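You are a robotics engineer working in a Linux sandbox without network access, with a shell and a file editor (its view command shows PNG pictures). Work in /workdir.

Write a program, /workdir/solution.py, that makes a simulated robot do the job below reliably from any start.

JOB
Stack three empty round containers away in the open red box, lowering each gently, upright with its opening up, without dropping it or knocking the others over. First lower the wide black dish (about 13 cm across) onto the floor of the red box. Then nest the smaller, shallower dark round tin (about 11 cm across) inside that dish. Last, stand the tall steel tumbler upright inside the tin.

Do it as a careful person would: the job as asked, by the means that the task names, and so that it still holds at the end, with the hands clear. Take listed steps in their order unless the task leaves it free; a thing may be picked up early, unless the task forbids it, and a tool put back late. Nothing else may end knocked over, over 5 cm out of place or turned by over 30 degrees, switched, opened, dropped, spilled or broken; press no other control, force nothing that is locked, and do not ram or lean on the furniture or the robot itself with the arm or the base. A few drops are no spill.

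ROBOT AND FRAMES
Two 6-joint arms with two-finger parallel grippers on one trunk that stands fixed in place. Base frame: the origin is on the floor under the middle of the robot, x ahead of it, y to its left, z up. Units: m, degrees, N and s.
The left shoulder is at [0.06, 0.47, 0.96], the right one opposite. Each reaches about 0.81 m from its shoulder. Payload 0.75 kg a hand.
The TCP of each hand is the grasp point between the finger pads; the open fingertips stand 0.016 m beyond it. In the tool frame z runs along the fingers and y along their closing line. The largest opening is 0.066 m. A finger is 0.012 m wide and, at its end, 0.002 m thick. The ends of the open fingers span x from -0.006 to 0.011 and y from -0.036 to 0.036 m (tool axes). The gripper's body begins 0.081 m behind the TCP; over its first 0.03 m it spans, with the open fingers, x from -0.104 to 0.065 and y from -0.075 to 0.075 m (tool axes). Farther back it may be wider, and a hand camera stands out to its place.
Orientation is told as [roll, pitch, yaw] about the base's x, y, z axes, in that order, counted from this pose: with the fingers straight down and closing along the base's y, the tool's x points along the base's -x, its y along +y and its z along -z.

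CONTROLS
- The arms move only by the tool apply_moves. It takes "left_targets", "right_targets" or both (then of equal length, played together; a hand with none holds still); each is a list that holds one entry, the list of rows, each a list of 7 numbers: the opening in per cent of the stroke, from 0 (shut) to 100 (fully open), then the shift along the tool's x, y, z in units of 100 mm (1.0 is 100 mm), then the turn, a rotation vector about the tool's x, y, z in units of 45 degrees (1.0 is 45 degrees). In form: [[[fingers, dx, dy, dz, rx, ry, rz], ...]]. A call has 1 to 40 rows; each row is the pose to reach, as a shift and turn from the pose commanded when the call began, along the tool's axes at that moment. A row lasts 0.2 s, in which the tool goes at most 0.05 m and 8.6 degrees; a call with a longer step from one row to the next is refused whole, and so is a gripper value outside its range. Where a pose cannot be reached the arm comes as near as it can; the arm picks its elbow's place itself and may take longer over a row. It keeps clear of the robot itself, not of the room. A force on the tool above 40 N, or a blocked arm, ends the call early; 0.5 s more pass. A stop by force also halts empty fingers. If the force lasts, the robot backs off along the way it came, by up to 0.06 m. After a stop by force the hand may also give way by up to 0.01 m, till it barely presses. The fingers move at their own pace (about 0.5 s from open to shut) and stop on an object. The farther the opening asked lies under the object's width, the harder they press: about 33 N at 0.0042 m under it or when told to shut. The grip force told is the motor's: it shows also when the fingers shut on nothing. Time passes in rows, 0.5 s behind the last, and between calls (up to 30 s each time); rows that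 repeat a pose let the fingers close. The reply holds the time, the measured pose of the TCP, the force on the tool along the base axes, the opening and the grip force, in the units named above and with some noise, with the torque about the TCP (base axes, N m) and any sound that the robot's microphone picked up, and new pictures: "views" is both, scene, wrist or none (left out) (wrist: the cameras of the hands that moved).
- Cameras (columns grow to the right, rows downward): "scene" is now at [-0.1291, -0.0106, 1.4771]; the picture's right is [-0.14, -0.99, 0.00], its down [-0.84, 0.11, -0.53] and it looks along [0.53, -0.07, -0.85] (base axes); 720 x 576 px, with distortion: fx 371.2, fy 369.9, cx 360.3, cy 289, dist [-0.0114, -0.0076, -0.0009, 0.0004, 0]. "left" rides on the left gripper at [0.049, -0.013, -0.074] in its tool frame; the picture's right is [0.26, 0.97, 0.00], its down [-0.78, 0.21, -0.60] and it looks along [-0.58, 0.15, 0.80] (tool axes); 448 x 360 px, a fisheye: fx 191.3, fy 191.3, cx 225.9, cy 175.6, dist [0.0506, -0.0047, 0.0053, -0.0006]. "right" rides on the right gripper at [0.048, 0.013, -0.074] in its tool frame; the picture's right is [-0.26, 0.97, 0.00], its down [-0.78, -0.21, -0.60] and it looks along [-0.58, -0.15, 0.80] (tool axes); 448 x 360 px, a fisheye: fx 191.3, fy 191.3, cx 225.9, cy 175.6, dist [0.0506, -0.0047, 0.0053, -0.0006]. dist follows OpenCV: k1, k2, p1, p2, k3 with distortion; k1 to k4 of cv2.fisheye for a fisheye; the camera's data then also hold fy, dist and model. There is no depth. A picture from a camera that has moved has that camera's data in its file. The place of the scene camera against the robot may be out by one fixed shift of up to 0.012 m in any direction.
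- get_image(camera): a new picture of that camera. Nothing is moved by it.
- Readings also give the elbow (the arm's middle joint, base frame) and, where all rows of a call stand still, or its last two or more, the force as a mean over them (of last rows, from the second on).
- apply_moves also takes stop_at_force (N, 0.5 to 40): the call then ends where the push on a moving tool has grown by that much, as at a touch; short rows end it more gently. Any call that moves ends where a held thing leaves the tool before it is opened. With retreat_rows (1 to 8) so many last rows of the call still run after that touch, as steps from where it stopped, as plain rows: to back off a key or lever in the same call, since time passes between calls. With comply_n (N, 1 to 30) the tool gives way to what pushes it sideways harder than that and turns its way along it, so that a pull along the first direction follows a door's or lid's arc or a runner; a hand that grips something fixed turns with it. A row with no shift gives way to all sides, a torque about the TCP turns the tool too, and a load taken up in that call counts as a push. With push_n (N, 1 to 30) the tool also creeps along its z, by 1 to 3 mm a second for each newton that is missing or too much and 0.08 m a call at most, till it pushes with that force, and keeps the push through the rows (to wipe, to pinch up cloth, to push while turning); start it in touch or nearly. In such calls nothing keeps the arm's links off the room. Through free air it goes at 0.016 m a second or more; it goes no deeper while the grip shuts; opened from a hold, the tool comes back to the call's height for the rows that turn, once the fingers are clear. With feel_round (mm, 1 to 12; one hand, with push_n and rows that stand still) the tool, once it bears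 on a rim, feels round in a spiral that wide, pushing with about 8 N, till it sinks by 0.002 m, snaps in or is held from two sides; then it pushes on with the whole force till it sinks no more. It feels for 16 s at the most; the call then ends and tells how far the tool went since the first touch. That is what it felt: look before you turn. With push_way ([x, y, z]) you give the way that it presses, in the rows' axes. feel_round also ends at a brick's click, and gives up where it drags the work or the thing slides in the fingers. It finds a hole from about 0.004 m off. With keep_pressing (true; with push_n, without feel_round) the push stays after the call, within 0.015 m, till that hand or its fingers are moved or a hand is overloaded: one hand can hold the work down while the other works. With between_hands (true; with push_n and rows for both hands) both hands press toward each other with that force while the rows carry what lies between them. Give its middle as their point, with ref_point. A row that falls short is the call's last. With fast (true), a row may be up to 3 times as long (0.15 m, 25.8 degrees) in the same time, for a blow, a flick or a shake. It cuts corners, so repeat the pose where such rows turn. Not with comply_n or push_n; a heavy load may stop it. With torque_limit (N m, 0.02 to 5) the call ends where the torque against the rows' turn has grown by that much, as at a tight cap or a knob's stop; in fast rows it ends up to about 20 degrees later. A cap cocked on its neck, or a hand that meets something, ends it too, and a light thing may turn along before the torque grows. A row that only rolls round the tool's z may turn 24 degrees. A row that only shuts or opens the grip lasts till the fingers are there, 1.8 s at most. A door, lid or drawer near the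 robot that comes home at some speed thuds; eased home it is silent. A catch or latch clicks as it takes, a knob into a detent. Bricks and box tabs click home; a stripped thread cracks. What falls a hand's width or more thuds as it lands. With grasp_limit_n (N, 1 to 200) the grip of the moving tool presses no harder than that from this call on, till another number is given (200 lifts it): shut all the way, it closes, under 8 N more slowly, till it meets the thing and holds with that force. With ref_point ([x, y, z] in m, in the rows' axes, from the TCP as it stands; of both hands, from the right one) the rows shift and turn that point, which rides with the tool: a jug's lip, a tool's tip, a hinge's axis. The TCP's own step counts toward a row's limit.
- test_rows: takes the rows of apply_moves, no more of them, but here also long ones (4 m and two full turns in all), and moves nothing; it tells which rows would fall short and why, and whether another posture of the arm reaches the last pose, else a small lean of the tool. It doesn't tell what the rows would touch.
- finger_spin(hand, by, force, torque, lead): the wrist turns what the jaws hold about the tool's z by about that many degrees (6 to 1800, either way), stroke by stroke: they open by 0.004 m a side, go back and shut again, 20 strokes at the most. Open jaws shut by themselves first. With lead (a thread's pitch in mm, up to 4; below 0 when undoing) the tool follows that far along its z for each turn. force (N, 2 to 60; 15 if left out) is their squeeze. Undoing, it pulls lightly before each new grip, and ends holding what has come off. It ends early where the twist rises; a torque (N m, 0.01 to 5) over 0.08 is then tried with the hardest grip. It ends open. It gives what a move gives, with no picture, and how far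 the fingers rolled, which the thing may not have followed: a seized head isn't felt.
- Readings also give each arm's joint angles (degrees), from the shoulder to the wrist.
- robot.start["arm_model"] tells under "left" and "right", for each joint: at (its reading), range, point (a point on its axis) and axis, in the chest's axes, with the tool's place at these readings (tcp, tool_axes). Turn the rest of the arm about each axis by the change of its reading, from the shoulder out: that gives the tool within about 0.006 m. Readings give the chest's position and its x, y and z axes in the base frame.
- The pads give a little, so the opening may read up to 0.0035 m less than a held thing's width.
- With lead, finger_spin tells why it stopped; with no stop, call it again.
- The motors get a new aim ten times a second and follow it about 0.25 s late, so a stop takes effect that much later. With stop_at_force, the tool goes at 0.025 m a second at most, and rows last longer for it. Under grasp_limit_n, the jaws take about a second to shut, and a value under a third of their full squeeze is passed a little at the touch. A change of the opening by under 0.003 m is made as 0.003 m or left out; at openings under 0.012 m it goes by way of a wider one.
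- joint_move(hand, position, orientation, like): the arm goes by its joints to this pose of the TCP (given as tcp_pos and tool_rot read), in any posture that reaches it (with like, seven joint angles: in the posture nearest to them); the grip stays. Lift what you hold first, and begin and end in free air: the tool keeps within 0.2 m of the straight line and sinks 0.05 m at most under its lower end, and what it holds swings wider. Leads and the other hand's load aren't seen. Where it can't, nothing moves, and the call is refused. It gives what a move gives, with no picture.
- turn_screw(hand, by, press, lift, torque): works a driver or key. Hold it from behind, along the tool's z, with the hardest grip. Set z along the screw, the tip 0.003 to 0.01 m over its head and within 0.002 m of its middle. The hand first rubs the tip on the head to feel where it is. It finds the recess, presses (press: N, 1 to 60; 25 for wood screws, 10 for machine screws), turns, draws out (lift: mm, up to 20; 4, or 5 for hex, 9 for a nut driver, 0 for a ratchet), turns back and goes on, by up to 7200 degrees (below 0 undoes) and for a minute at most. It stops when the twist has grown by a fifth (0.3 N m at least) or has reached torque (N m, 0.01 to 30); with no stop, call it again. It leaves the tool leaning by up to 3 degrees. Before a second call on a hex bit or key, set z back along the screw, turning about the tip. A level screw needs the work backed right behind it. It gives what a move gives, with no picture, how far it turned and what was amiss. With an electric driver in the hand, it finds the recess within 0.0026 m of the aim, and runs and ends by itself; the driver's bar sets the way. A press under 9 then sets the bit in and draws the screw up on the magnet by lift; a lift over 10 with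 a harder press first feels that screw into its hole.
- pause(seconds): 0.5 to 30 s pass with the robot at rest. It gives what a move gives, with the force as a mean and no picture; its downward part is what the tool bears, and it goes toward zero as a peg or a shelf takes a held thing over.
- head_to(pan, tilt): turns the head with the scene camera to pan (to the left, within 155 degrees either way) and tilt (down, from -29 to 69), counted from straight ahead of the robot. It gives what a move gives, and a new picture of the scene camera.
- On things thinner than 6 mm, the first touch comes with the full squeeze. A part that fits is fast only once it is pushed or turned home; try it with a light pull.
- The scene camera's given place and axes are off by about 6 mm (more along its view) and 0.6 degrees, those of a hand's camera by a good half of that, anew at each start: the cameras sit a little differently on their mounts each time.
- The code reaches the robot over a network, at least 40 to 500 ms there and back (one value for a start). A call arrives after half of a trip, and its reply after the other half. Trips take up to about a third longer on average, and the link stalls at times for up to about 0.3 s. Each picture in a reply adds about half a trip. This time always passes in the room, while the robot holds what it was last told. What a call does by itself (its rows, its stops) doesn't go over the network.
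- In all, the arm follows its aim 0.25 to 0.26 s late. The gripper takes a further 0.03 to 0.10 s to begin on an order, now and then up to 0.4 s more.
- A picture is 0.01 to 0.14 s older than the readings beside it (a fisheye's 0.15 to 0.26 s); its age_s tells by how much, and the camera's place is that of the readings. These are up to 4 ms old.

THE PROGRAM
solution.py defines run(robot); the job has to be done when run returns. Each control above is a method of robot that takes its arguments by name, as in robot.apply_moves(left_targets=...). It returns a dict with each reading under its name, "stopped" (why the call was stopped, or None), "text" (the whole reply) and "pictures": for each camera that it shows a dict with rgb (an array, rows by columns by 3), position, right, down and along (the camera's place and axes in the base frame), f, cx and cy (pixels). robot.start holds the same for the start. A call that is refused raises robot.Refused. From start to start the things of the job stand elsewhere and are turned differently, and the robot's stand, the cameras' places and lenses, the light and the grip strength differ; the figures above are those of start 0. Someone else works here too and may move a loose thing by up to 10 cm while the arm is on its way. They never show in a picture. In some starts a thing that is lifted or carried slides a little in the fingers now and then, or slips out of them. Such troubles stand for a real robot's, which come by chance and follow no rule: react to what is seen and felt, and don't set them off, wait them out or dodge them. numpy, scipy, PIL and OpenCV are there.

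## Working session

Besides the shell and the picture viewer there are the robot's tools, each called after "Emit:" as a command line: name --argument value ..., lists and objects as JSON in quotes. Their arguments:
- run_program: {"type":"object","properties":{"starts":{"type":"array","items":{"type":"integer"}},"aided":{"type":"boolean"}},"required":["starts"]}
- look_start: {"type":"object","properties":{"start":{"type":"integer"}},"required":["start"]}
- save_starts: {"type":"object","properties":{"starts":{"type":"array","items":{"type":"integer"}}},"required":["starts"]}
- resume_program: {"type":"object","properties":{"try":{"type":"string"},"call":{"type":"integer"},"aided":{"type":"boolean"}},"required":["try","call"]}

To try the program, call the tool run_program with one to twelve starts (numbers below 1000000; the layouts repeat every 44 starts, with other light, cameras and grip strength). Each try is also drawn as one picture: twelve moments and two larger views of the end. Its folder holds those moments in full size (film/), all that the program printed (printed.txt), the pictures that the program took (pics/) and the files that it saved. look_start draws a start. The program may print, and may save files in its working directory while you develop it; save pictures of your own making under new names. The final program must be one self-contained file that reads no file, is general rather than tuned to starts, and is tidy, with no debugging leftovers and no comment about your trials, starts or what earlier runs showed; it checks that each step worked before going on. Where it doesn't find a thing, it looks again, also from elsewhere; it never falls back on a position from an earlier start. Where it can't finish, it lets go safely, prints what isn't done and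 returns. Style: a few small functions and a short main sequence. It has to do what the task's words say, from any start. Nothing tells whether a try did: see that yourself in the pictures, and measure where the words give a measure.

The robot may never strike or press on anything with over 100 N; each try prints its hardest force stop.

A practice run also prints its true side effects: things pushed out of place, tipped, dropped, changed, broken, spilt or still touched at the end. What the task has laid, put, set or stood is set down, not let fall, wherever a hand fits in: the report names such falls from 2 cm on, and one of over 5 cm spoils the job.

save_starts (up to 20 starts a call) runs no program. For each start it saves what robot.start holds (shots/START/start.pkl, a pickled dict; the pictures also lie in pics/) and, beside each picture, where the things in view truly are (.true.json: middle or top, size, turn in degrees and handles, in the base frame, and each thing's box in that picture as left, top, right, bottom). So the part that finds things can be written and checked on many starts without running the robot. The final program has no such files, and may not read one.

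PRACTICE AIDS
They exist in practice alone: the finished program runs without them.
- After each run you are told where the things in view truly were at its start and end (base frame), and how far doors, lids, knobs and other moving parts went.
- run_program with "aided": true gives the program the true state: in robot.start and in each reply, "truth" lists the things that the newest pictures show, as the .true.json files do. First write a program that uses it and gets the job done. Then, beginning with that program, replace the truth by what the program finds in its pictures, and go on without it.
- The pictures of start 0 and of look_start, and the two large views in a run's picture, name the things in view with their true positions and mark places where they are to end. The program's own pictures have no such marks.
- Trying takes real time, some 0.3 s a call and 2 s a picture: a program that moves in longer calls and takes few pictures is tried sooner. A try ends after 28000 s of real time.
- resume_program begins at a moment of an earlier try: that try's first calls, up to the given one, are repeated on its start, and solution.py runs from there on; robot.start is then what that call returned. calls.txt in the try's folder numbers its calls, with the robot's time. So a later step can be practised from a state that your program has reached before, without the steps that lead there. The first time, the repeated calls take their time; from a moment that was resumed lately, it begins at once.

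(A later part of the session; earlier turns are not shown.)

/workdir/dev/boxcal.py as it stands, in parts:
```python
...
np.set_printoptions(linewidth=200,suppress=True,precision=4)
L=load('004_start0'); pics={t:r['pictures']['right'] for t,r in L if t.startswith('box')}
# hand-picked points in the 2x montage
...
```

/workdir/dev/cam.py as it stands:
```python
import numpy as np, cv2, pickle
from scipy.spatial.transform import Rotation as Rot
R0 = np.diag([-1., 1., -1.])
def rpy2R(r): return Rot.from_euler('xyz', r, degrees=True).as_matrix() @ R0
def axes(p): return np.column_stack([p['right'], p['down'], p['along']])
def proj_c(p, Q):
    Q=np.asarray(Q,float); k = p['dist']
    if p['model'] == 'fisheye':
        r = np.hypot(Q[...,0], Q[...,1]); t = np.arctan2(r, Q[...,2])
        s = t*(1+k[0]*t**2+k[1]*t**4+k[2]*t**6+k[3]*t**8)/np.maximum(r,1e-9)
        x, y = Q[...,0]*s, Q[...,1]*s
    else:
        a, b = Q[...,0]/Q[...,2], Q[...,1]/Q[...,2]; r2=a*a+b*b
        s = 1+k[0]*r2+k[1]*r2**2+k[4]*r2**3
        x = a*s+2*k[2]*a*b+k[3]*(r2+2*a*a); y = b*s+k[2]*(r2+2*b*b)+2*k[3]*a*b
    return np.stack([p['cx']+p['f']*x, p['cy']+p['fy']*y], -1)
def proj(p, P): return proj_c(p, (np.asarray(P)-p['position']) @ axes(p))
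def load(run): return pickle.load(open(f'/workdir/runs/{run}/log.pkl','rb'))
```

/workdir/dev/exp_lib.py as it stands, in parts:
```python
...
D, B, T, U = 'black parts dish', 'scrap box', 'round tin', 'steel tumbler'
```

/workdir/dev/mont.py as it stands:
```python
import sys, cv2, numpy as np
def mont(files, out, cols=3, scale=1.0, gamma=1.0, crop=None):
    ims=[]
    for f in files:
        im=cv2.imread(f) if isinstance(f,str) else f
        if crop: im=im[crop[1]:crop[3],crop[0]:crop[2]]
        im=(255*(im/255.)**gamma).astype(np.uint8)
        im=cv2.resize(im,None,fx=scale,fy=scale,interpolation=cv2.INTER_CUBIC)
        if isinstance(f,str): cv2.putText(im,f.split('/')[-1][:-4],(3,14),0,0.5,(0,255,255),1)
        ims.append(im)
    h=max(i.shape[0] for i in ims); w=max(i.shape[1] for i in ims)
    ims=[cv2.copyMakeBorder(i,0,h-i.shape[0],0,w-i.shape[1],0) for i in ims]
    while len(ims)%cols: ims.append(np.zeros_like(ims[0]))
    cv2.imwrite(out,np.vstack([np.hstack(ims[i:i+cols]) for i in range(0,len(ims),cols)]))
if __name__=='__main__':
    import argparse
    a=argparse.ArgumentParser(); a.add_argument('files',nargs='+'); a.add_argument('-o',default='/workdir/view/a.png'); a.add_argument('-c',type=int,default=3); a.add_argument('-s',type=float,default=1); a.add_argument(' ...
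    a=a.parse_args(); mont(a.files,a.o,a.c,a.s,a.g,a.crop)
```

View /workdir/view/a.png

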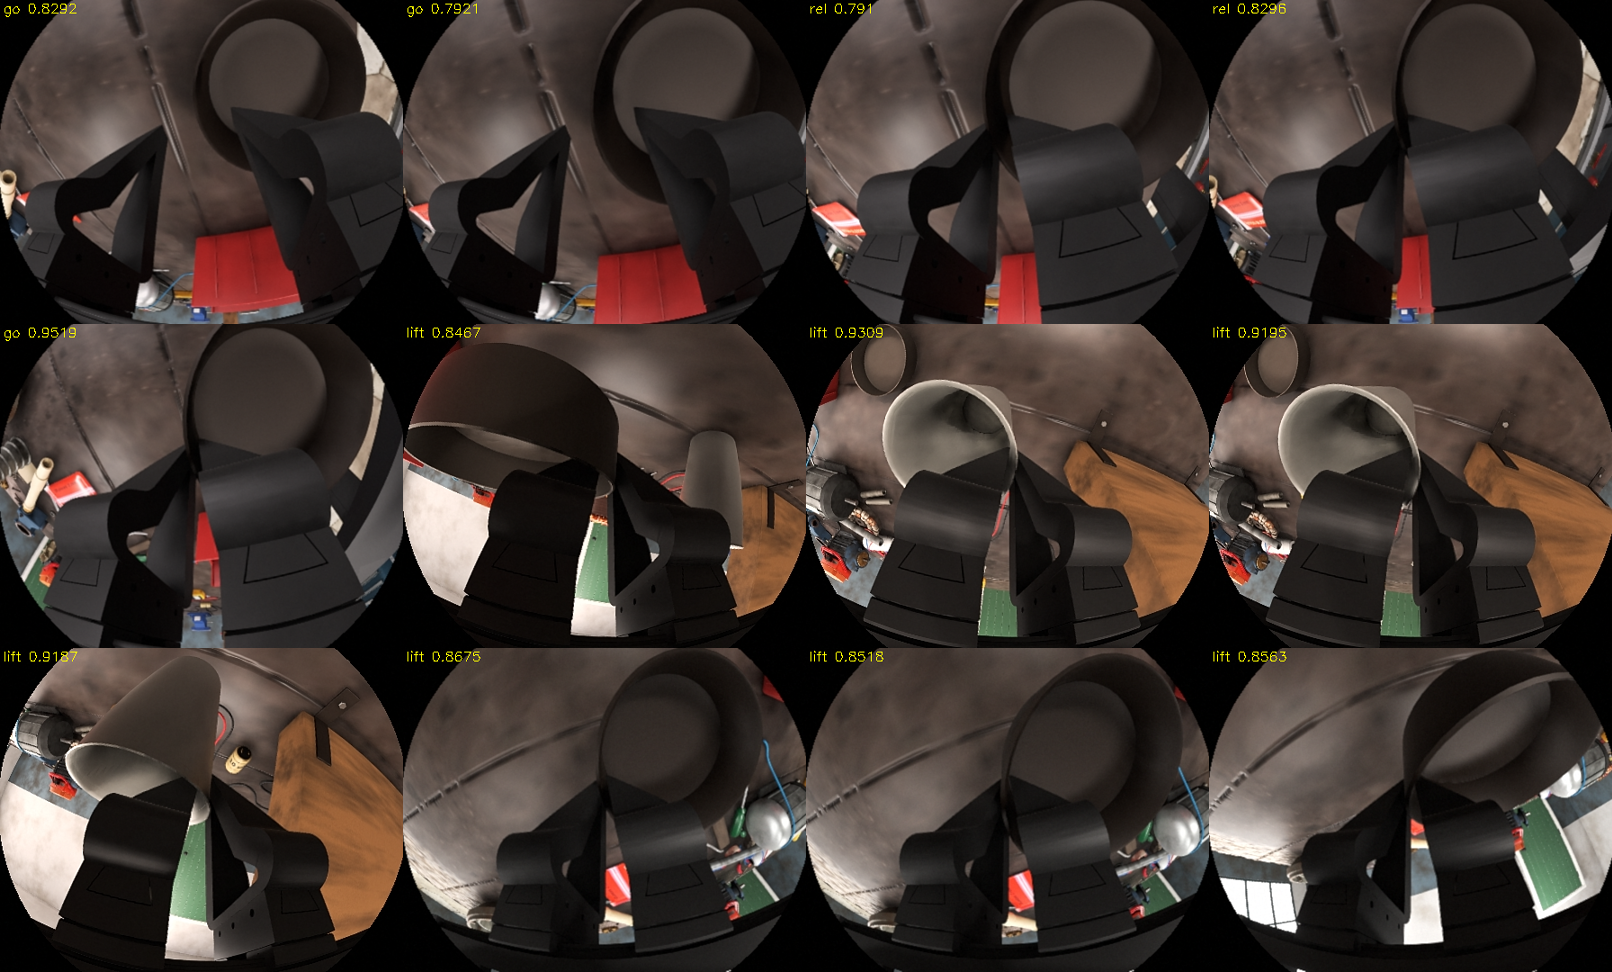

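```bash
cd /workdir/dev; cat > v0.py <<'E'
from cam import *
from mont import mont
import sys
ims=[]
for run in ('006_start0',):
    L=load(run)
    for t,r in L[1:]:
        for c,p in r.get('pictures',{}).items():
            if c!='scene':
                im=p['rgb'][...,::-1].copy(); cv2.putText(im,f'{t} {r[c+"_tcp_pos"][2]}',(3,14),0,.5,(0,255,255),1); ims.append(im)
print(len(ims))
ims=[ims[i] for i in (5,6,7,9,11,14,-2,-1)]
mont(ims,'/workdir/view/a.png',4,0.9)
E
python3 v0.py; cat boxcal.py | head -40
```

```text
21
from cam import *
from scipy.optimize import least_squares
np.set_printoptions(linewidth=200,suppress=True,precision=4)
L=load('004_start0'); pics={t:r['pictures']['right'] for t,r in L if t.startswith('box')}
# hand-picked points in the 2x montage
names='Wt Lt Wf Lff Lfb Hf Lfw Wfw fl'.split(); x0=np.array([.074,.116,.066,.105,.105,.065,.11,.07,.008])
def pts(x):
    Wt,Lt,Wf,Lff,Lfb,Hf,Lfw,Wfw,fl=x; H=.125; F=.004
    d={}
    for s,n in((1,'L'),(-1,'R')):
        d['ftop'+n]=[Lt,s*Wt,H]; d['btop'+n]=[-Lt,s*Wt,H]; d['ffl'+n]=[Lff,s*Wf,F]; d['bfl'+n]=[-Lfb,s*Wf,F]; d['fw'+n]=[Lfw,s*Wfw,Hf]; d['flange'+n]=[Lt,s*(Wt-fl),H]
    return d
obs={'box1':((0,0),{'bflR':(267,53),'fflR':(402,346),'fwR':(403,407),'ftopR':(378,483),'flangeR':(398,483),'fwL':(604,356),'ftopL':(648,428),'flangeL':(632,432)}),
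'box2':((896,0),{'ftopR':(921,247),'flangeR':(930,270),'fwR':(1004,227),'fflR':(1069,185),'bflR':(1383,42),'bflL':(1435,254),'btopL':(1510,375)}),
'box3':((0,540),{'ftopR':(218,642),'flangeR':(228,670),'fwR':(297,655),'fflR':(343,637),'fflL':(414,810),'fwL':(399,876),'ftopL':(391,966),'flangeL':(383,953),'bflL':(719,752),'bflR':(700,548)}),
'box4':((896,540),{'btopL':(997,735),'bflL':(1143,689),'bflR':(1225,858),'fflL':(1490,572)})}
c=np.array([.46,-.154,.75]); Rb=Rot.from_euler('z',3,degrees=True).as_matrix()
def cam(t,d):
    p=dict(pics[t]); A=Rot.from_rotvec(d[3:]).as_matrix()@axes(p); p.update(position=p['position']+d[:3],right=A[:,0],down=A[:,1],along=A[:,2]); return p
def res(z):
    P=pts(z[:9]); r=[]
    for i,(t,(o,d)) in enumerate(obs.items()):
        p=cam(t,z[9+6*i:15+6*i])
        for k,uv in d.items(): r+=list(proj(p,c+Rb@P[k])-((np.array(uv)-o+.5)/2-.5))
    return np.r_[r,(z[1]-.1165)*1e4,z[9:].reshape(-1,6)[:,:3].ravel()*20]
s=least_squares(res,np.r_[x0,np.zeros(24)],loss='soft_l1')
print(dict(zip(names,s.x[:9].round(4)))); print(res(s.x).round(1))
for i,t in enumerate(obs): print(t,s.x[9+6*i:12+6*i]*1000,np.degrees(s.x[12+6*i:15+6*i]))
```

View /workdir/view/a.png

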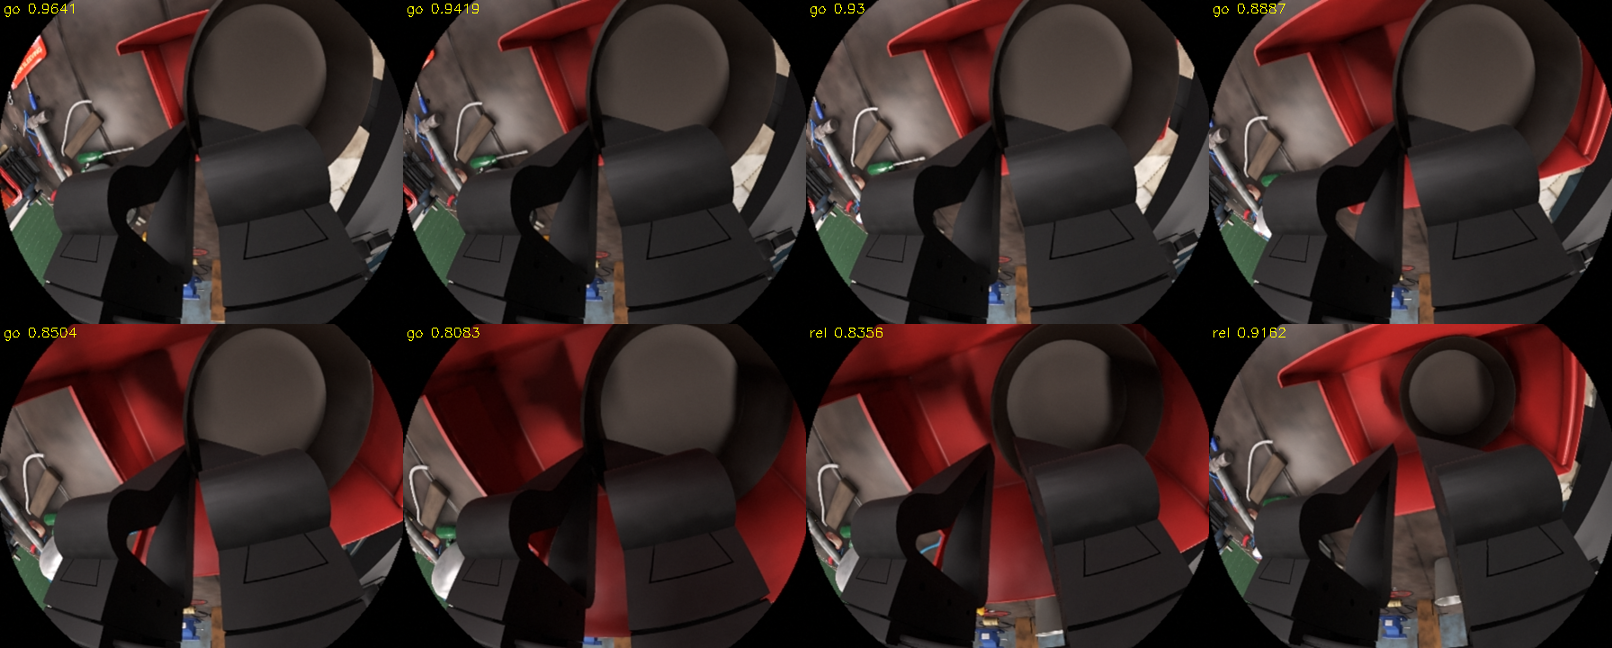

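```bash
cd /workdir/dev; python3 - <<'E'
from cam import *
for s in (100,101,105):
    L=load(f'008_start{s}')
    for t in L[3][1]['truth']:
        if t['name'] in ('black parts dish','scrap box','round tin','steel tumbler') or s==100: print(s,{k:v for k,v in t.items() if k not in('box','boxes')})
E
```

```text
100 {'name': 'black parts dish', 'centre': [0.439, -0.184, 0.773], 'size': [0.136, 0.133, 0.046], 'yaw': 122.0, 'tilt': 0, 'foot_top_z': [0.75, 0.796]}
100 {'name': 'scrap box', 'centre': [0.47, 0.064, 0.812], 'size': [0.15, 0.235, 0.125], 'yaw': 132.0, 'tilt': 0, 'foot_top_z': [0.75, 0.875], 'handles': [[0.556, 0.14, 0.815]]}
100 {'name': 'round tin', 'centre': [0.416, 0.297, 0.766], 'size': [0.108, 0.108, 0.032], 'yaw': -180.0, 'tilt': 0, 'foot_top_z': [0.75, 0.782]}
100 {'name': 'steel tumbler', 'centre': [0.569, 0.334, 0.807], 'size': [0.076, 0.074, 0.114], 'yaw': 31.0, 'tilt': 0, 'foot_top_z': [0.75, 0.864]}
101 {'name': 'black parts dish', 'centre': [0.415, -0.231, 0.773], 'size': [0.136, 0.133, 0.046], 'yaw': -134.0, 'tilt': 0, 'foot_top_z': [0.75, 0.796]}
101 {'name': 'scrap box', 'centre': [0.397, 0.003, 0.812], 'size': [0.15, 0.235, 0.125], 'yaw': 82.0, 'tilt': 0, 'foot_top_z': [0.75, 0.875], 'handles': [[0.51, -0.013, 0.815]]}
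101 {'name': 'round tin', 'centre': [0.362, 0.225, 0.766], 'size': [0.108, 0.108, 0.032], 'yaw': 114.0, 'tilt': 0, 'foot_top_z': [0.75, 0.782]}
101 {'name': 'steel tumbler', 'centre': [0.55, 0.248, 0.807], 'size': [0.076, 0.074, 0.114], 'yaw': -52.0, 'tilt': 0, 'foot_top_z': [0.75, 0.864]}
105 {'name': 'black parts dish', 'centre': [0.387, -0.308, 0.773], 'size': [0.136, 0.133, 0.046], 'yaw': -28.0, 'tilt': 0, 'foot_top_z': [0.75, 0.796]}
105 {'name': 'scrap box', 'centre': [0.416, -0.014, 0.812], 'size': [0.15, 0.235, 0.125], 'yaw': 77.0, 'tilt': 0, 'foot_top_z': [0.75, 0.875], 'handles': [[0.528, -0.039, 0.815]]}
105 {'name': 'round tin', 'centre': [0.406, 0.235, 0.766], 'size': [0.108, 0.108, 0.032], 'yaw': 164.0, 'tilt': 0, 'foot_top_z': [0.75, 0.782]}
105 {'name': 'steel tumbler', 'centre': [0.533, 0.259, 0.807], 'size': [0.076, 0.074, 0.114], 'yaw': 179.0, 'tilt': 0, 'foot_top_z': [0.75, 0.864]}
```

```bash
cd /workdir/dev; cat > v0.py <<'E'
from cam import *
from mont import mont
import sys
ims=[]
for s in range(100,111):
    L=load(f'008_start{s}')
    for t,r in L:
        if t.startswith('high scrap'):
            for c,p in r['pictures'].items():
                im=p['rgb'][:230,20:430,::-1].copy(); cv2.putText(im,f'{s} {t}',(3,14),0,.4,(0,255,255),1); ims.append(im)
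print(len(ims))
mont(ims[:6],'/workdir/view/a.png',2,1.8,0.8)
E
python3 v0.py
```

```text
5
```

View /workdir/view/a.png

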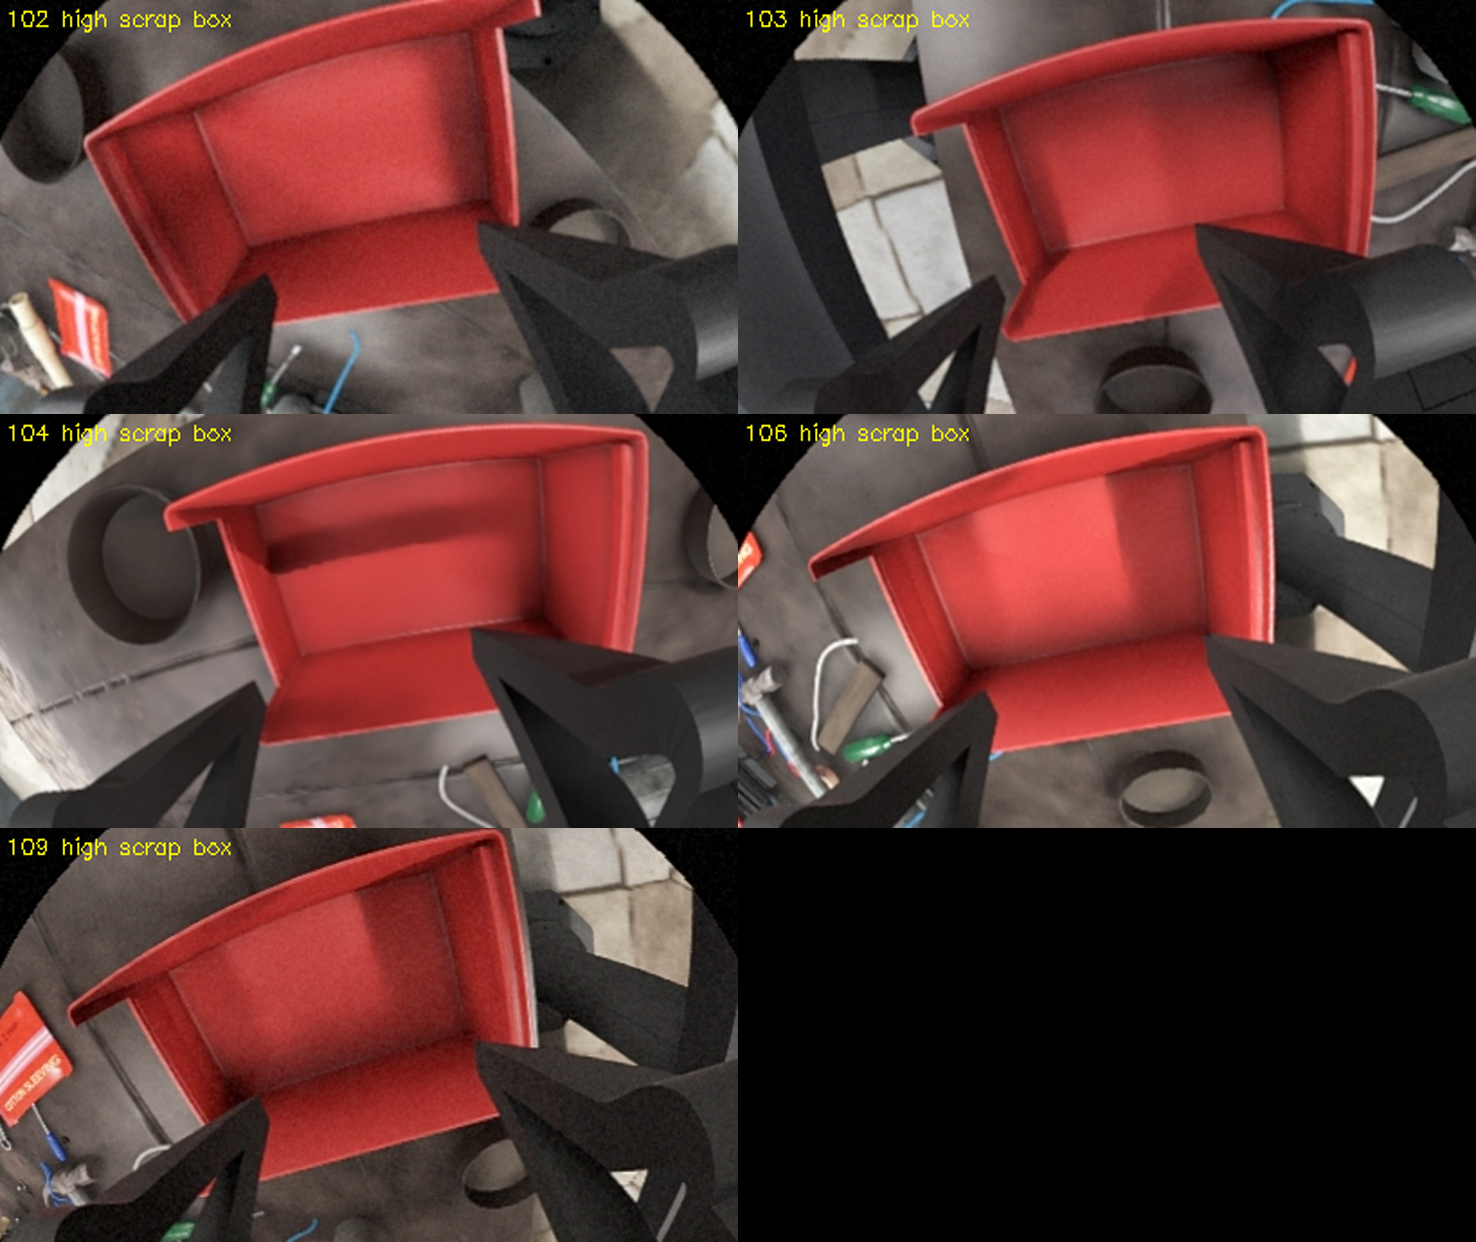

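```bash
cd /workdir/dev; cat > p1_geo.py <<'E'
"""Stack a dish, a tin and a tumbler in a red box."""
import itertools

import cv2
import numpy as np
from scipy.spatial.transform import Rotation

TABLE = 0.75
UP = np.array([0.0, 0.0, 1.0])


# ---------------------------------------------------------------- frames and shapes

def frame(position=(0, 0, 0), rotation=np.eye(3)):
    """A pose as a 4 x 4 matrix, or a stack of them."""
    position = np.asarray(position, float)
    pose = np.zeros(np.broadcast_shapes(position.shape[:-1], rotation.shape[:-2]) + (4, 4))
    pose[..., :3, :3], pose[..., :3, 3], pose[..., 3, 3] = rotation, position, 1
    return pose


def turn(axes, degrees):
    return Rotation.from_euler(axes, degrees, degrees=True).as_matrix()


def carry(pose, points):
    """Points given in a frame (or in each of a stack of frames), in the parent frame."""
    return points @ np.swapaxes(pose[..., :3, :3], -1, -2) + pose[..., None, :3, 3]


def polyline(corners, spacing):
    """Short segments (n x 2 x 3) along the line through the corners."""
    pieces = []
    for a, b in zip(np.array(corners[:-1]), np.array(corners[1:])):
        points = np.linspace(a, b, max(2, int(np.linalg.norm(b - a) / spacing) + 1))
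        pieces.append(np.stack([points[:-1], points[1:]], 1))
    return np.concatenate(pieces)


class Cup:
    """A round open container; its origin is the middle of its foot."""

    def __init__(self, name, rim, foot, height, wall, floor):
        self.name, self.rim, self.foot, self.height, self.wall, self.floor = name, rim, foot, height, wall, floor

    def outside(self, p):
        """How far points lie outside the wall's middle, and how high the wall is there."""
        radius = self.foot + (self.rim - self.foot) * np.minimum(p[..., 2] / self.height, 1)
        return np.hypot(p[..., 0], p[..., 1]) - radius, self.height

    def edges(self, eye):
        angle = np.linspace(0, 2 * np.pi, 49)
        ring = np.column_stack([np.cos(angle), np.sin(angle), 0 * angle])
        half = self.wall / 2
        rings = ((self.rim + half, self.height), (self.rim - half, self.height),
                 (self.foot - half, self.floor), (self.foot + half, 0))
        lines = [polyline(r * ring + z * UP, 1) for r, z in rings]
        reach = (self.foot + (self.rim - self.foot) * eye[2] / self.height) / np.hypot(*eye[:2])
        if reach < 0.95:
            for a in np.arctan2(eye[1], eye[0]) + np.arccos(reach) * np.array([-1, 1]):
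                way = np.array([np.cos(a), np.sin(a), 0])
                lines.append(polyline([(self.foot + half) * way, (self.rim + half) * way + self.height * UP], 0.005))
        return np.concatenate(lines)


class Bin:
    """The red box; its origin is the middle of its foot and its x points to the low front wall."""
    name, height, floor, front, gap = 'red box', 0.125, 0.004, 0.069, 0.064
    top, foot, back, ahead = (0.1165, 0.074), (0.112, 0.069), 0.1165, 0.1165

    def outside(self, p):
        share = np.minimum(p[..., 2] / self.height, 1)
        u, v = (abs(p[..., i]) - self.foot[i] - (self.top[i] - self.foot[i]) * share + 0.001 for i in (0, 1))
        return np.maximum(u, v), np.where((p[..., 0] > 0.1) & (abs(p[..., 1]) < self.gap), self.front, self.height)

    def edges(self, eye):
        (a, b), (c, d), h = self.top, self.foot, self.height
        e = c + (a - c) * self.front / h
        halves = ([(-a, 0, h), (-a, b, h), (a, b, h), (a, self.gap, h), (e, self.gap, self.front), (e, 0, self.front)],
                  [(-c, 0, 0), (-c, d, 0), (c, d, 0), (c, 0, 0)], [(c, d, 0), (a, b, h)], [(-c, d, 0), (-a, b, h)])
        lines = np.concatenate([polyline(h, 0.007) for h in halves])
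        return np.concatenate([lines, lines * [1, -1, 1]])


BOX = Bin()
DISH = Cup('dish', rim=0.065, foot=0.056, height=0.046, wall=0.0015, floor=0.002)
TIN = Cup('tin', rim=0.053, foot=0.053, height=0.032, wall=0.0015, floor=0.002)
TUMBLER = Cup('tumbler', rim=0.036, foot=0.028, height=0.114, wall=0.002, floor=0.003)
E
cat > p2_vis.py <<'E'


# ---------------------------------------------------------------- seeing

def hides(shape, pose, points, eye):
    """Which points a thing's walls hide from the eye."""
    points, eye = carry(np.linalg.inv(pose), points), carry(np.linalg.inv(pose), eye[None])[0]
    way = eye - points
    share = np.clip((shape.height + 0.002 - points[:, 2]) / np.maximum(way[:, 2], 1e-3), 0, 1)
    ray = points[:, None] + way[:, None] * (share[:, None] * np.linspace(0.01, 1, 40))[..., None]
    outside, top = shape.outside(ray)
    solid = (ray[..., 2] < top - 0.001) & (ray[..., 2] > 0)
    return ((outside[:, 1:] * outside[:, :-1] < 0) & solid[:, 1:] & solid[:, :-1]).any(1)


class View:
    """A picture with its camera model and its maps of edge directions."""

    def __init__(self, picture):
        self.picture, self.eye = picture, np.array(picture['position'], float)
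        self.axes = np.column_stack([picture[k] for k in ('right', 'down', 'along')])
        rgb = np.log(picture['rgb'].astype(np.float32) + 10)
        self.redness = np.clip((rgb[..., 0] - rgb[..., 1:].max(2) - 0.2) / 0.8, 0, 1)
        self.grey_edges = self.edge_map(rgb.mean(2), 0.01)
        self.red_edges = self.edge_map(self.redness, 0.05)

    @staticmethod
    def edge_map(image, noise):
        """The gradient with its angle doubled, scaled so that any clean edge gives about 1."""
        image = cv2.GaussianBlur(image, (0, 0), 0.6)
        gx, gy = cv2.Sobel(image, -1, 1, 0) / 8, cv2.Sobel(image, -1, 0, 1) / 8
        power = cv2.GaussianBlur(gx * gx + gy * gy, (0, 0), 2.5) + noise ** 2
        return np.dstack([gx * gx - gy * gy, 2 * gx * gy]) / (2.5 * power[..., None])

    def project(self, points):
        x, y, z = np.moveaxis((points - self.eye) @ self.axes, -1, 0)
        pic, k, r = self.picture, self.picture['dist'], np.hypot(x, y) + 1e-9
        if pic['model'] == 'fisheye':
            t = np.arctan2(r, z)
            bent = t * np.polyval([k[3], k[2], k[1], k[0], 1], t * t)
        else:
            t = np.tan(np.minimum(np.arctan2(r, z), 1.1))
            bent = t * np.polyval([k[4], k[1], k[0], 1], t * t)
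        return np.stack([pic['cx'] + pic['f'] * bent * x / r, pic['cy'] + pic['fy'] * bent * y / r], -1)

    def trace(self, pose, edges):
        """The pixels and the normals of a thing's edges."""
        a, b = self.project(carry(pose, edges[:, 0])), self.project(carry(pose, edges[:, 1]))
        normal = (b - a)[..., ::-1] * [1, -1]
        return (a + b) / 2, normal / (np.linalg.norm(normal, axis=-1, keepdims=True) + 1e-9)

    @staticmethod
    def response(field, pixels, normal):
        found = cv2.remap(field, pixels.astype(np.float32), None, cv2.INTER_LINEAR)
        nx, ny = normal[..., 0], normal[..., 1]
        return found[..., 0] * (nx * nx - ny * ny) + found[..., 1] * 2 * nx * ny

    def seen_edges(self, shape, pose, others=()):
        edges = shape.edges(carry(np.linalg.inv(pose), self.eye[None])[0])
        points = carry(pose, edges.mean(1))
        u, v = self.project(points).T
        rows, columns = self.redness.shape
        seen = (u > 2) & (u < columns - 3) & (v > 2) & (v < rows - 3)
        for thing in ((shape, pose), *others):
            seen &= ~hides(*thing, points, self.eye)
        return edges[seen]

    def refine(self, shape, guess, spread, others=(), widths=(4, 3, 2.5, 2, 1.5, 1.5, 1.2, 1.2)):
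        """Pull a thing's pose onto the edges near it. Gives the pose and the share of edges found."""
        field = self.red_edges if shape is BOX else self.grey_edges
        pivot, spread = frame(guess[:3, 3] + shape.height * UP), np.array(spread, float)

        def moved(x):
            x = x * spread
            return pivot @ frame(x[:3], Rotation.from_rotvec(x[3:], degrees=True).as_matrix()) @ np.linalg.inv(pivot) @ guess

        x = np.zeros(6)
        for width in widths:
            edges = self.seen_edges(shape, moved(x), others)
            if len(edges) < 12:
                return guess, 0.0
            pixels, normal = self.trace(moved(x), edges)
            slope = np.stack([((self.trace(moved(x + d), edges)[0] - pixels) * normal).sum(1) / 0.01
                              for d in 0.01 * np.eye(6)], 1)
            for _ in range(3):
                offsets = np.linspace(-2.5, 2.5, 21) * width
                across = self.response(field, pixels[:, None] + offsets[:, None] * normal[:, None], normal[:, None])
                pull = np.maximum(across, 0) ** 2 * np.exp(-0.5 * (offsets / width) ** 2) * width / 4
                weight = pull.sum(1) / (pull.sum(1) + 0.15) / width ** 2 / 4
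                miss = pull @ offsets / (pull.sum(1) + 1e-9)
                step = np.linalg.solve(slope.T * weight @ slope + np.eye(6), slope.T @ (weight * miss) - x)
                x, pixels = x + step, pixels + (slope @ step)[:, None] * normal
        return moved(x), float(np.clip(across[:, 7:14].max(1), 0, 0.6).mean() / 0.6)

    def find(self, shape, poses, spread, others=(), tries=4):
        """The best fit of a thing, starting from the likeliest of many poses."""
        field = cv2.GaussianBlur(self.red_edges if shape is BOX else self.grey_edges, (0, 0), 2 if shape is BOX else 1.2)
        edges = shape.edges(carry(np.linalg.inv(poses[len(poses) // 2]), self.eye[None])[0])[::3]
        score = np.concatenate([self.response(field, *self.trace(poses[i:i + 2000], edges)).mean(1)
                                for i in range(0, len(poses), 2000)])
        fits = []
        for _ in range(tries):
            best = poses[score.argmax()]
            fits.append(self.refine(shape, best, spread, others))
            score[(np.linalg.norm(poses[:, :3, 3] - best[:3, 3], axis=1) < 0.012) & (poses[:, :3, 0] @ best[:3, 0] > 0.9)] = -1
        return sorted(fits, key=lambda fit: -fit[1])


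def grid(*ranges):
    return np.stack(np.meshgrid(*ranges, indexing='ij'), -1).reshape(-1, len(ranges))
E
cat > t_common.py <<'E'
import pickle, time, sys, glob
exec(open('/workdir/dev/p1_geo.py').read()); exec(open('/workdir/dev/p2_vis.py').read())
from mont import mont
np.set_printoptions(linewidth=200,suppress=True,precision=1)
def load(run): return pickle.load(open(f'/workdir/runs/{run}/log.pkl','rb'))
NAMES={'black parts dish':DISH,'round tin':TIN,'steel tumbler':TUMBLER,'scrap box':BOX}
def truth(r):
    return {NAMES[t['name']]:frame([*t['centre'][:2],t['foot_top_z'][0]],turn('z',t['yaw']-90 if t['name']=='scrap box' else 0)) for t in r['truth'] if t['name'] in NAMES}
def draw(view,things,scale=2,others=()):
    im=cv2.resize((255*(view.picture['rgb'][...,::-1]/255.)**.7).astype(np.uint8),None,fx=scale,fy=scale,interpolation=cv2.INTER_CUBIC)
    for sh,T in things:
        e=view.seen_edges(sh,T,others)
        if len(e):
            for u in view.trace(T,e)[0]: cv2.circle(im,tuple(int(round(v*16)) for v in (u+.5)*scale-.5),16,(0,255,0),-1,cv2.LINE_AA,4)
    return im
def diff(A,B,h=0):
    return np.r_[1000*(A[:3,3]+h*A[:3,2]-B[:3,3]-h*B[:3,2]),Rotation.from_matrix(A[:3,:3]@B[:3,:3].T).as_rotvec(degrees=True)]
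E
cat > t1.py <<'E'
from t_common import *
ims=[]
for s in range(100,111):
    L=load(f'008_start{s}')
    for t,r in L:
        if t[:4] in('high','low '):
            sh=NAMES[t.split(' ',1)[1]]; v=View(list(r['pictures'].values())[0]); T=truth(r).get(sh)
            if T is None: continue
            t0=time.time()
            g=grid(np.arange(-.024,.025,.003),np.arange(-.024,.025,.003),[-.008,0,.008])
            fits=v.find(sh,frame(g)@T,[.01,.01,.01,3,3,3])
            F,sc=fits[0]
            print(s,t[:4],sh.name[:4],diff(F,T,sh.height),'%.2f'%sc,[round(f[1],2) for f in fits[1:]],'%.2fs'%(time.time()-t0))
            if t[:3]=='low' and s in (102,103,104): ims.append(draw(v,[(sh,F)],1.5)[:330,60:610])
mont(ims,'/workdir/view/a.png',3,1)
E
python3 t1.py | sort -k3,3 -k2,2 -s
```

```text
100 low  dish [-8.8 -3.2 -1.   0.1  2.3 -0. ] 0.63 [0.62, 0.5, 0.49] 0.12s
101 low  dish [ 0.8  9.1 -3.9 -3.3 -3.2 -0.3] 0.73 [0.72, 0.72, 0.63] 0.12s
102 low  dish [-11.   -3.2  -5.1   2.2   2.7  -0.1] 0.71 [0.71, 0.68, 0.57] 0.12s
103 low  dish [ 1.6 -5.6 -6.9 -2.5 -0.8  0. ] 0.78 [0.77, 0.77, 0.48] 0.11s
104 low  dish [ 4.6  6.4  5.  -0.2 -0.8  0.2] 0.75 [0.75, 0.75, 0.64] 0.12s
105 low  dish [-2.8 -1.   0.3  0.1  0.4  0. ] 0.76 [0.76, 0.7, 0.47] 0.11s
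106 low  dish [ 1.1  5.2  4.2 -2.   0.6 -0. ] 0.69 [0.56, 0.51, 0.51] 0.11s
107 low  dish [ 4.2 -2.5 -4.9 -5.  -1.3  0. ] 0.81 [0.81, 0.56, 0.48] 0.11s
108 low  dish [-0.5 -1.1  0.3  0.5  0.2 -0. ] 0.70 [0.7, 0.49, 0.45] 0.12s
109 low  dish [ 3.2 10.4  6.7  1.3 -1.9  0. ] 0.72 [0.62, 0.6, 0.56] 0.11s
110 low  dish [-0.3 -9.2  8.3  2.4  1.4  0. ] 0.71 [0.71, 0.71, 0.55] 0.11s
102 low  red  [-8.1 -6.8 -3.7  1.6  2.3  0.2] 0.62 [0.62, 0.62, 0.6] 0.05s
103 low  red  [-3.3 -2.7 -4.4 -2.2 -0.8 -0.3] 0.65 [0.65, 0.38, 0.38] 0.05s
104 low  red  [-4.2 -3.7  1.7  1.5  1.6 -1.7] 0.54 [0.54, 0.54, 0.4] 0.05s
106 low  red  [ 8.7 -8.8  2.8 -1.1  2.9 -3.3] 0.70 [0.7, 0.7, 0.7] 0.05s
109 low  red  [ 7.7 -0.8  2.3 -1.6 -0.3  2.6] 0.68 [0.67, 0.67, 0.67] 0.05s
100 low  tin [ 0.3 -1.  -1.9 -0.6  0.   0. ] 0.81 [0.81, 0.81, 0.72] 0.12s
101 low  tin [ 0.8 -1.6  6.5 -2.7  2.6 -0.1] 0.77 [0.63, 0.55, 0.54] 0.12s
102 low  tin [ 1.3  0.6 -4.9  1.4 -0.7 -0.1] 0.82 [0.82, 0.53, 0.39] 0.12s
103 low  tin [ 0.6  4.5 -3.1  1.8 -2.1  0. ] 0.78 [0.78, 0.78, 0.66] 0.12s
104 low  tin [-0.5 -5.9 -2.7  0.1 -2.1 -0.1] 0.78 [0.78, 0.52, 0.49] 0.12s
105 low  tin [ -5.8  -2.5 -11.7  -0.3   1.3   0. ] 0.86 [0.59, 0.46, 0.39] 0.12s
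106 low  tin [-2.1 -0.2 -3.1 -4.7  1.3  0.1] 0.80 [0.8, 0.8, 0.8] 0.12s
107 low  tin [ 3.7  3.9 -2.   1.9 -0.5  0. ] 0.76 [0.76, 0.64, 0.48] 0.12s
108 low  tin [-3.4  1.3  1.1  1.5 -0.5 -0. ] 0.77 [0.77, 0.77, 0.58] 0.12s
109 low  tin [-3.6  0.7 -4.  -0.9 -1.4  0.4] 0.79 [0.79, 0.71, 0.45] 0.12s
110 low  tin [ -0.8 -12.7  -6.8  -4.9   1.8   0.2] 0.78 [0.6, 0.52, 0.47] 0.11s
100 low  tumb [-1.5  0.1  4.9 -1.1 -1.9  0. ] 0.77 [0.77, 0.76, 0.76] 0.12s
101 low  tumb [-2.5  2.  11.3 -2.1 -0.5  0.2] 0.79 [0.79, 0.74, 0.73] 0.12s
102 low  tumb [ 3.3  0.3  3.7  4.6 -1.3  0. ] 0.76 [0.75, 0.75, 0.55] 0.12s
103 low  tumb [-3.1  2.5 -0.8 -0.5  1.3  0. ] 0.88 [0.88, 0.88, 0.88] 0.12s
104 low  tumb [ 2.8 -0.5 -0.7 -1.2 -0.   0. ] 0.71 [0.71, 0.51, 0.5] 0.12s
105 low  tumb [-1.8 -7.  -7.  -0.8 -0.2  0. ] 0.72 [0.72, 0.48, 0.41] 0.12s
106 low  tumb [ 1.   0.3  9.3 -4.7 -0.   0.1] 0.70 [0.65, 0.59, 0.52] 0.12s
107 low  tumb [-1.   1.9  4.3 -1.6  1.9  0.1] 0.74 [0.74, 0.74, 0.42] 0.12s
108 low  tumb [ 2.5 -2.7 -1.5  0.2  0.9  0.2] 0.73 [0.72, 0.72, 0.72] 0.12s
110 low  tumb [-2.1  1.  -0.3 -1.7 -1.4 -0.4] 0.78 [0.78, 0.78, 0.65] 0.12s
100 high dish [ -3.  -11.1   1.1  -3.3   2.1   0. ] 0.92 [0.92, 0.92, 0.59] 0.12s
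101 high dish [ 5.4  7.3 -2.1 -3.1 -1.9  0. ] 0.95 [0.95, 0.94, 0.94] 0.12s
102 high dish [-17.3   2.6  -4.8  -0.5   1.5  -0. ] 0.90 [0.9, 0.9, 0.89] 0.12s
103 high dish [ 1.3 -9.7 -4.9 -1.5 -0.6 -0. ] 0.97 [0.97, 0.76, 0.6] 0.11s
104 high dish [ 2.6  9.6  4.6 -1.   1.3 -0. ] 0.94 [0.94, 0.94, 0.91] 0.12s
105 high dish [-6.5 -1.3  0.5  0.8  0.3 -0. ] 1.00 [0.99, 0.99, 0.66] 0.11s
106 high dish [-0.5 -5.5  3.   1.6 -0.6 -0. ] 0.91 [0.91, 0.91, 0.71] 0.12s
107 high dish [ 7.5 -7.2 -3.9 -4.7 -0.1  0. ] 0.93 [0.93, 0.93, 0.93] 0.11s
108 high dish [-1.2  0.1  2.6  1.5  0.1 -0. ] 0.93 [0.93, 0.93, 0.74] 0.12s
109 high dish [ 8.7  3.3  7.9 -1.5 -2.5 -0. ] 0.89 [0.89, 0.89, 0.89] 0.12s
110 high dish [ 0.2  1.3  9.5  2.7 -1.2 -0. ] 0.95 [0.95, 0.95, 0.95] 0.11s
102 high red  [-10.6  -8.3  -6.7   1.3   2.7  -2. ] 0.74 [0.73, 0.73, 0.72] 0.05s
103 high red  [-6.1 -4.6 -4.  -1.6 -2.6 -0.5] 0.82 [0.82, 0.81, 0.8] 0.05s
104 high red  [-3.2 -0.8  1.3  0.1  2.4 -3.2] 0.78 [0.78, 0.78, 0.52] 0.05s
106 high red  [ 6.9 -9.8  1.8 -0.6  1.9 -3.4] 0.78 [0.78, 0.77, 0.77] 0.05s
109 high red  [ 8.3 -2.5  2.1 -0.7 -0.6  2.3] 0.76 [0.76, 0.76, 0.76] 0.05s
100 high tin [ 0.8  0.  -5.2 -1.4  2.2  0.1] 0.97 [0.96, 0.77, 0.77] 0.12s
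101 high tin [-3.1 -3.2  7.  -1.5  2.7  0.2] 0.93 [0.92, 0.91, 0.66] 0.12s
102 high tin [ 4.4  6.  -8.1  0.8  0.4  0.1] 0.95 [0.95, 0.69, 0.68] 0.12s
103 high tin [ 2.6  9.7 -4.2  1.9 -2.7  0. ] 0.98 [0.98, 0.98, 0.61] 0.11s
104 high tin [-1.2 -6.2 -7.5  2.  -2.2 -0.1] 0.95 [0.95, 0.95, 0.6] 0.12s
105 high tin [ -6.9  -0.2 -12.1  -0.2   1.9   0. ] 0.97 [0.97, 0.72, 0.67] 0.12s
106 high tin [-14.1 -13.5  -3.4  -3.7   0.5  -0. ] 0.97 [0.97, 0.97, 0.77] 0.12s
107 high tin [ 3.   4.7 -7.1  3.3 -2.1  0. ] 0.97 [0.97, 0.97, 0.97] 0.12s
108 high tin [-6.7 -3.7  0.7 -0.4 -1.3 -0. ] 0.97 [0.97, 0.97, 0.7] 0.12s
109 high tin [-3.7  0.2 -4.1  0.2 -1.9 -0. ] 0.95 [0.94, 0.94, 0.78] 0.11s
110 high tin [ -1.8 -21.6  -5.3  -3.    1.6   0.1] 0.88 [0.87, 0.67, 0.6] 0.11s
100 high tumb [-1.7  0.8  7.1 -1.3 -1.2  0.1] 0.87 [0.87, 0.87, 0.87] 0.12s
101 high tumb [-5.2  2.2 15.6 -1.8  0.2 -0. ] 0.88 [0.87, 0.87, 0.87] 0.12s
102 high tumb [ 4.7  2.   5.5  4.6 -0.5  0.1] 0.83 [0.83, 0.83, 0.83] 0.12s
103 high tumb [-3.7  4.9  0.6 -0.6  1.3  0. ] 0.88 [0.87, 0.87, 0.87] 0.12s
104 high tumb [ 3.8 -1.6 -0.3 -1.1 -0.4  0. ] 0.83 [0.83, 0.54, 0.54] 0.12s
105 high tumb [-3.1 -6.3 -5.5 -0.5 -0.6 -0.1] 0.85 [0.85, 0.85, 0.85] 0.12s
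106 high tumb [-1.6 -4.8 10.9 -7.6  0.8 -0. ] 0.87 [0.87, 0.87, 0.81] 0.12s
107 high tumb [-1.   2.7  6.6 -0.8  2.1  0. ] 0.79 [0.79, 0.68, 0.47] 0.12s
108 high tumb [-3.2 -3.5 11.6 -0.4 -1.1  0.1] 0.84 [0.84, 0.84, 0.84] 0.12s
110 high tumb [-2.1 -3.7  2.8 -1.6 -1.4 -0.1] 0.85 [0.84, 0.82, 0.67] 0.12s
```

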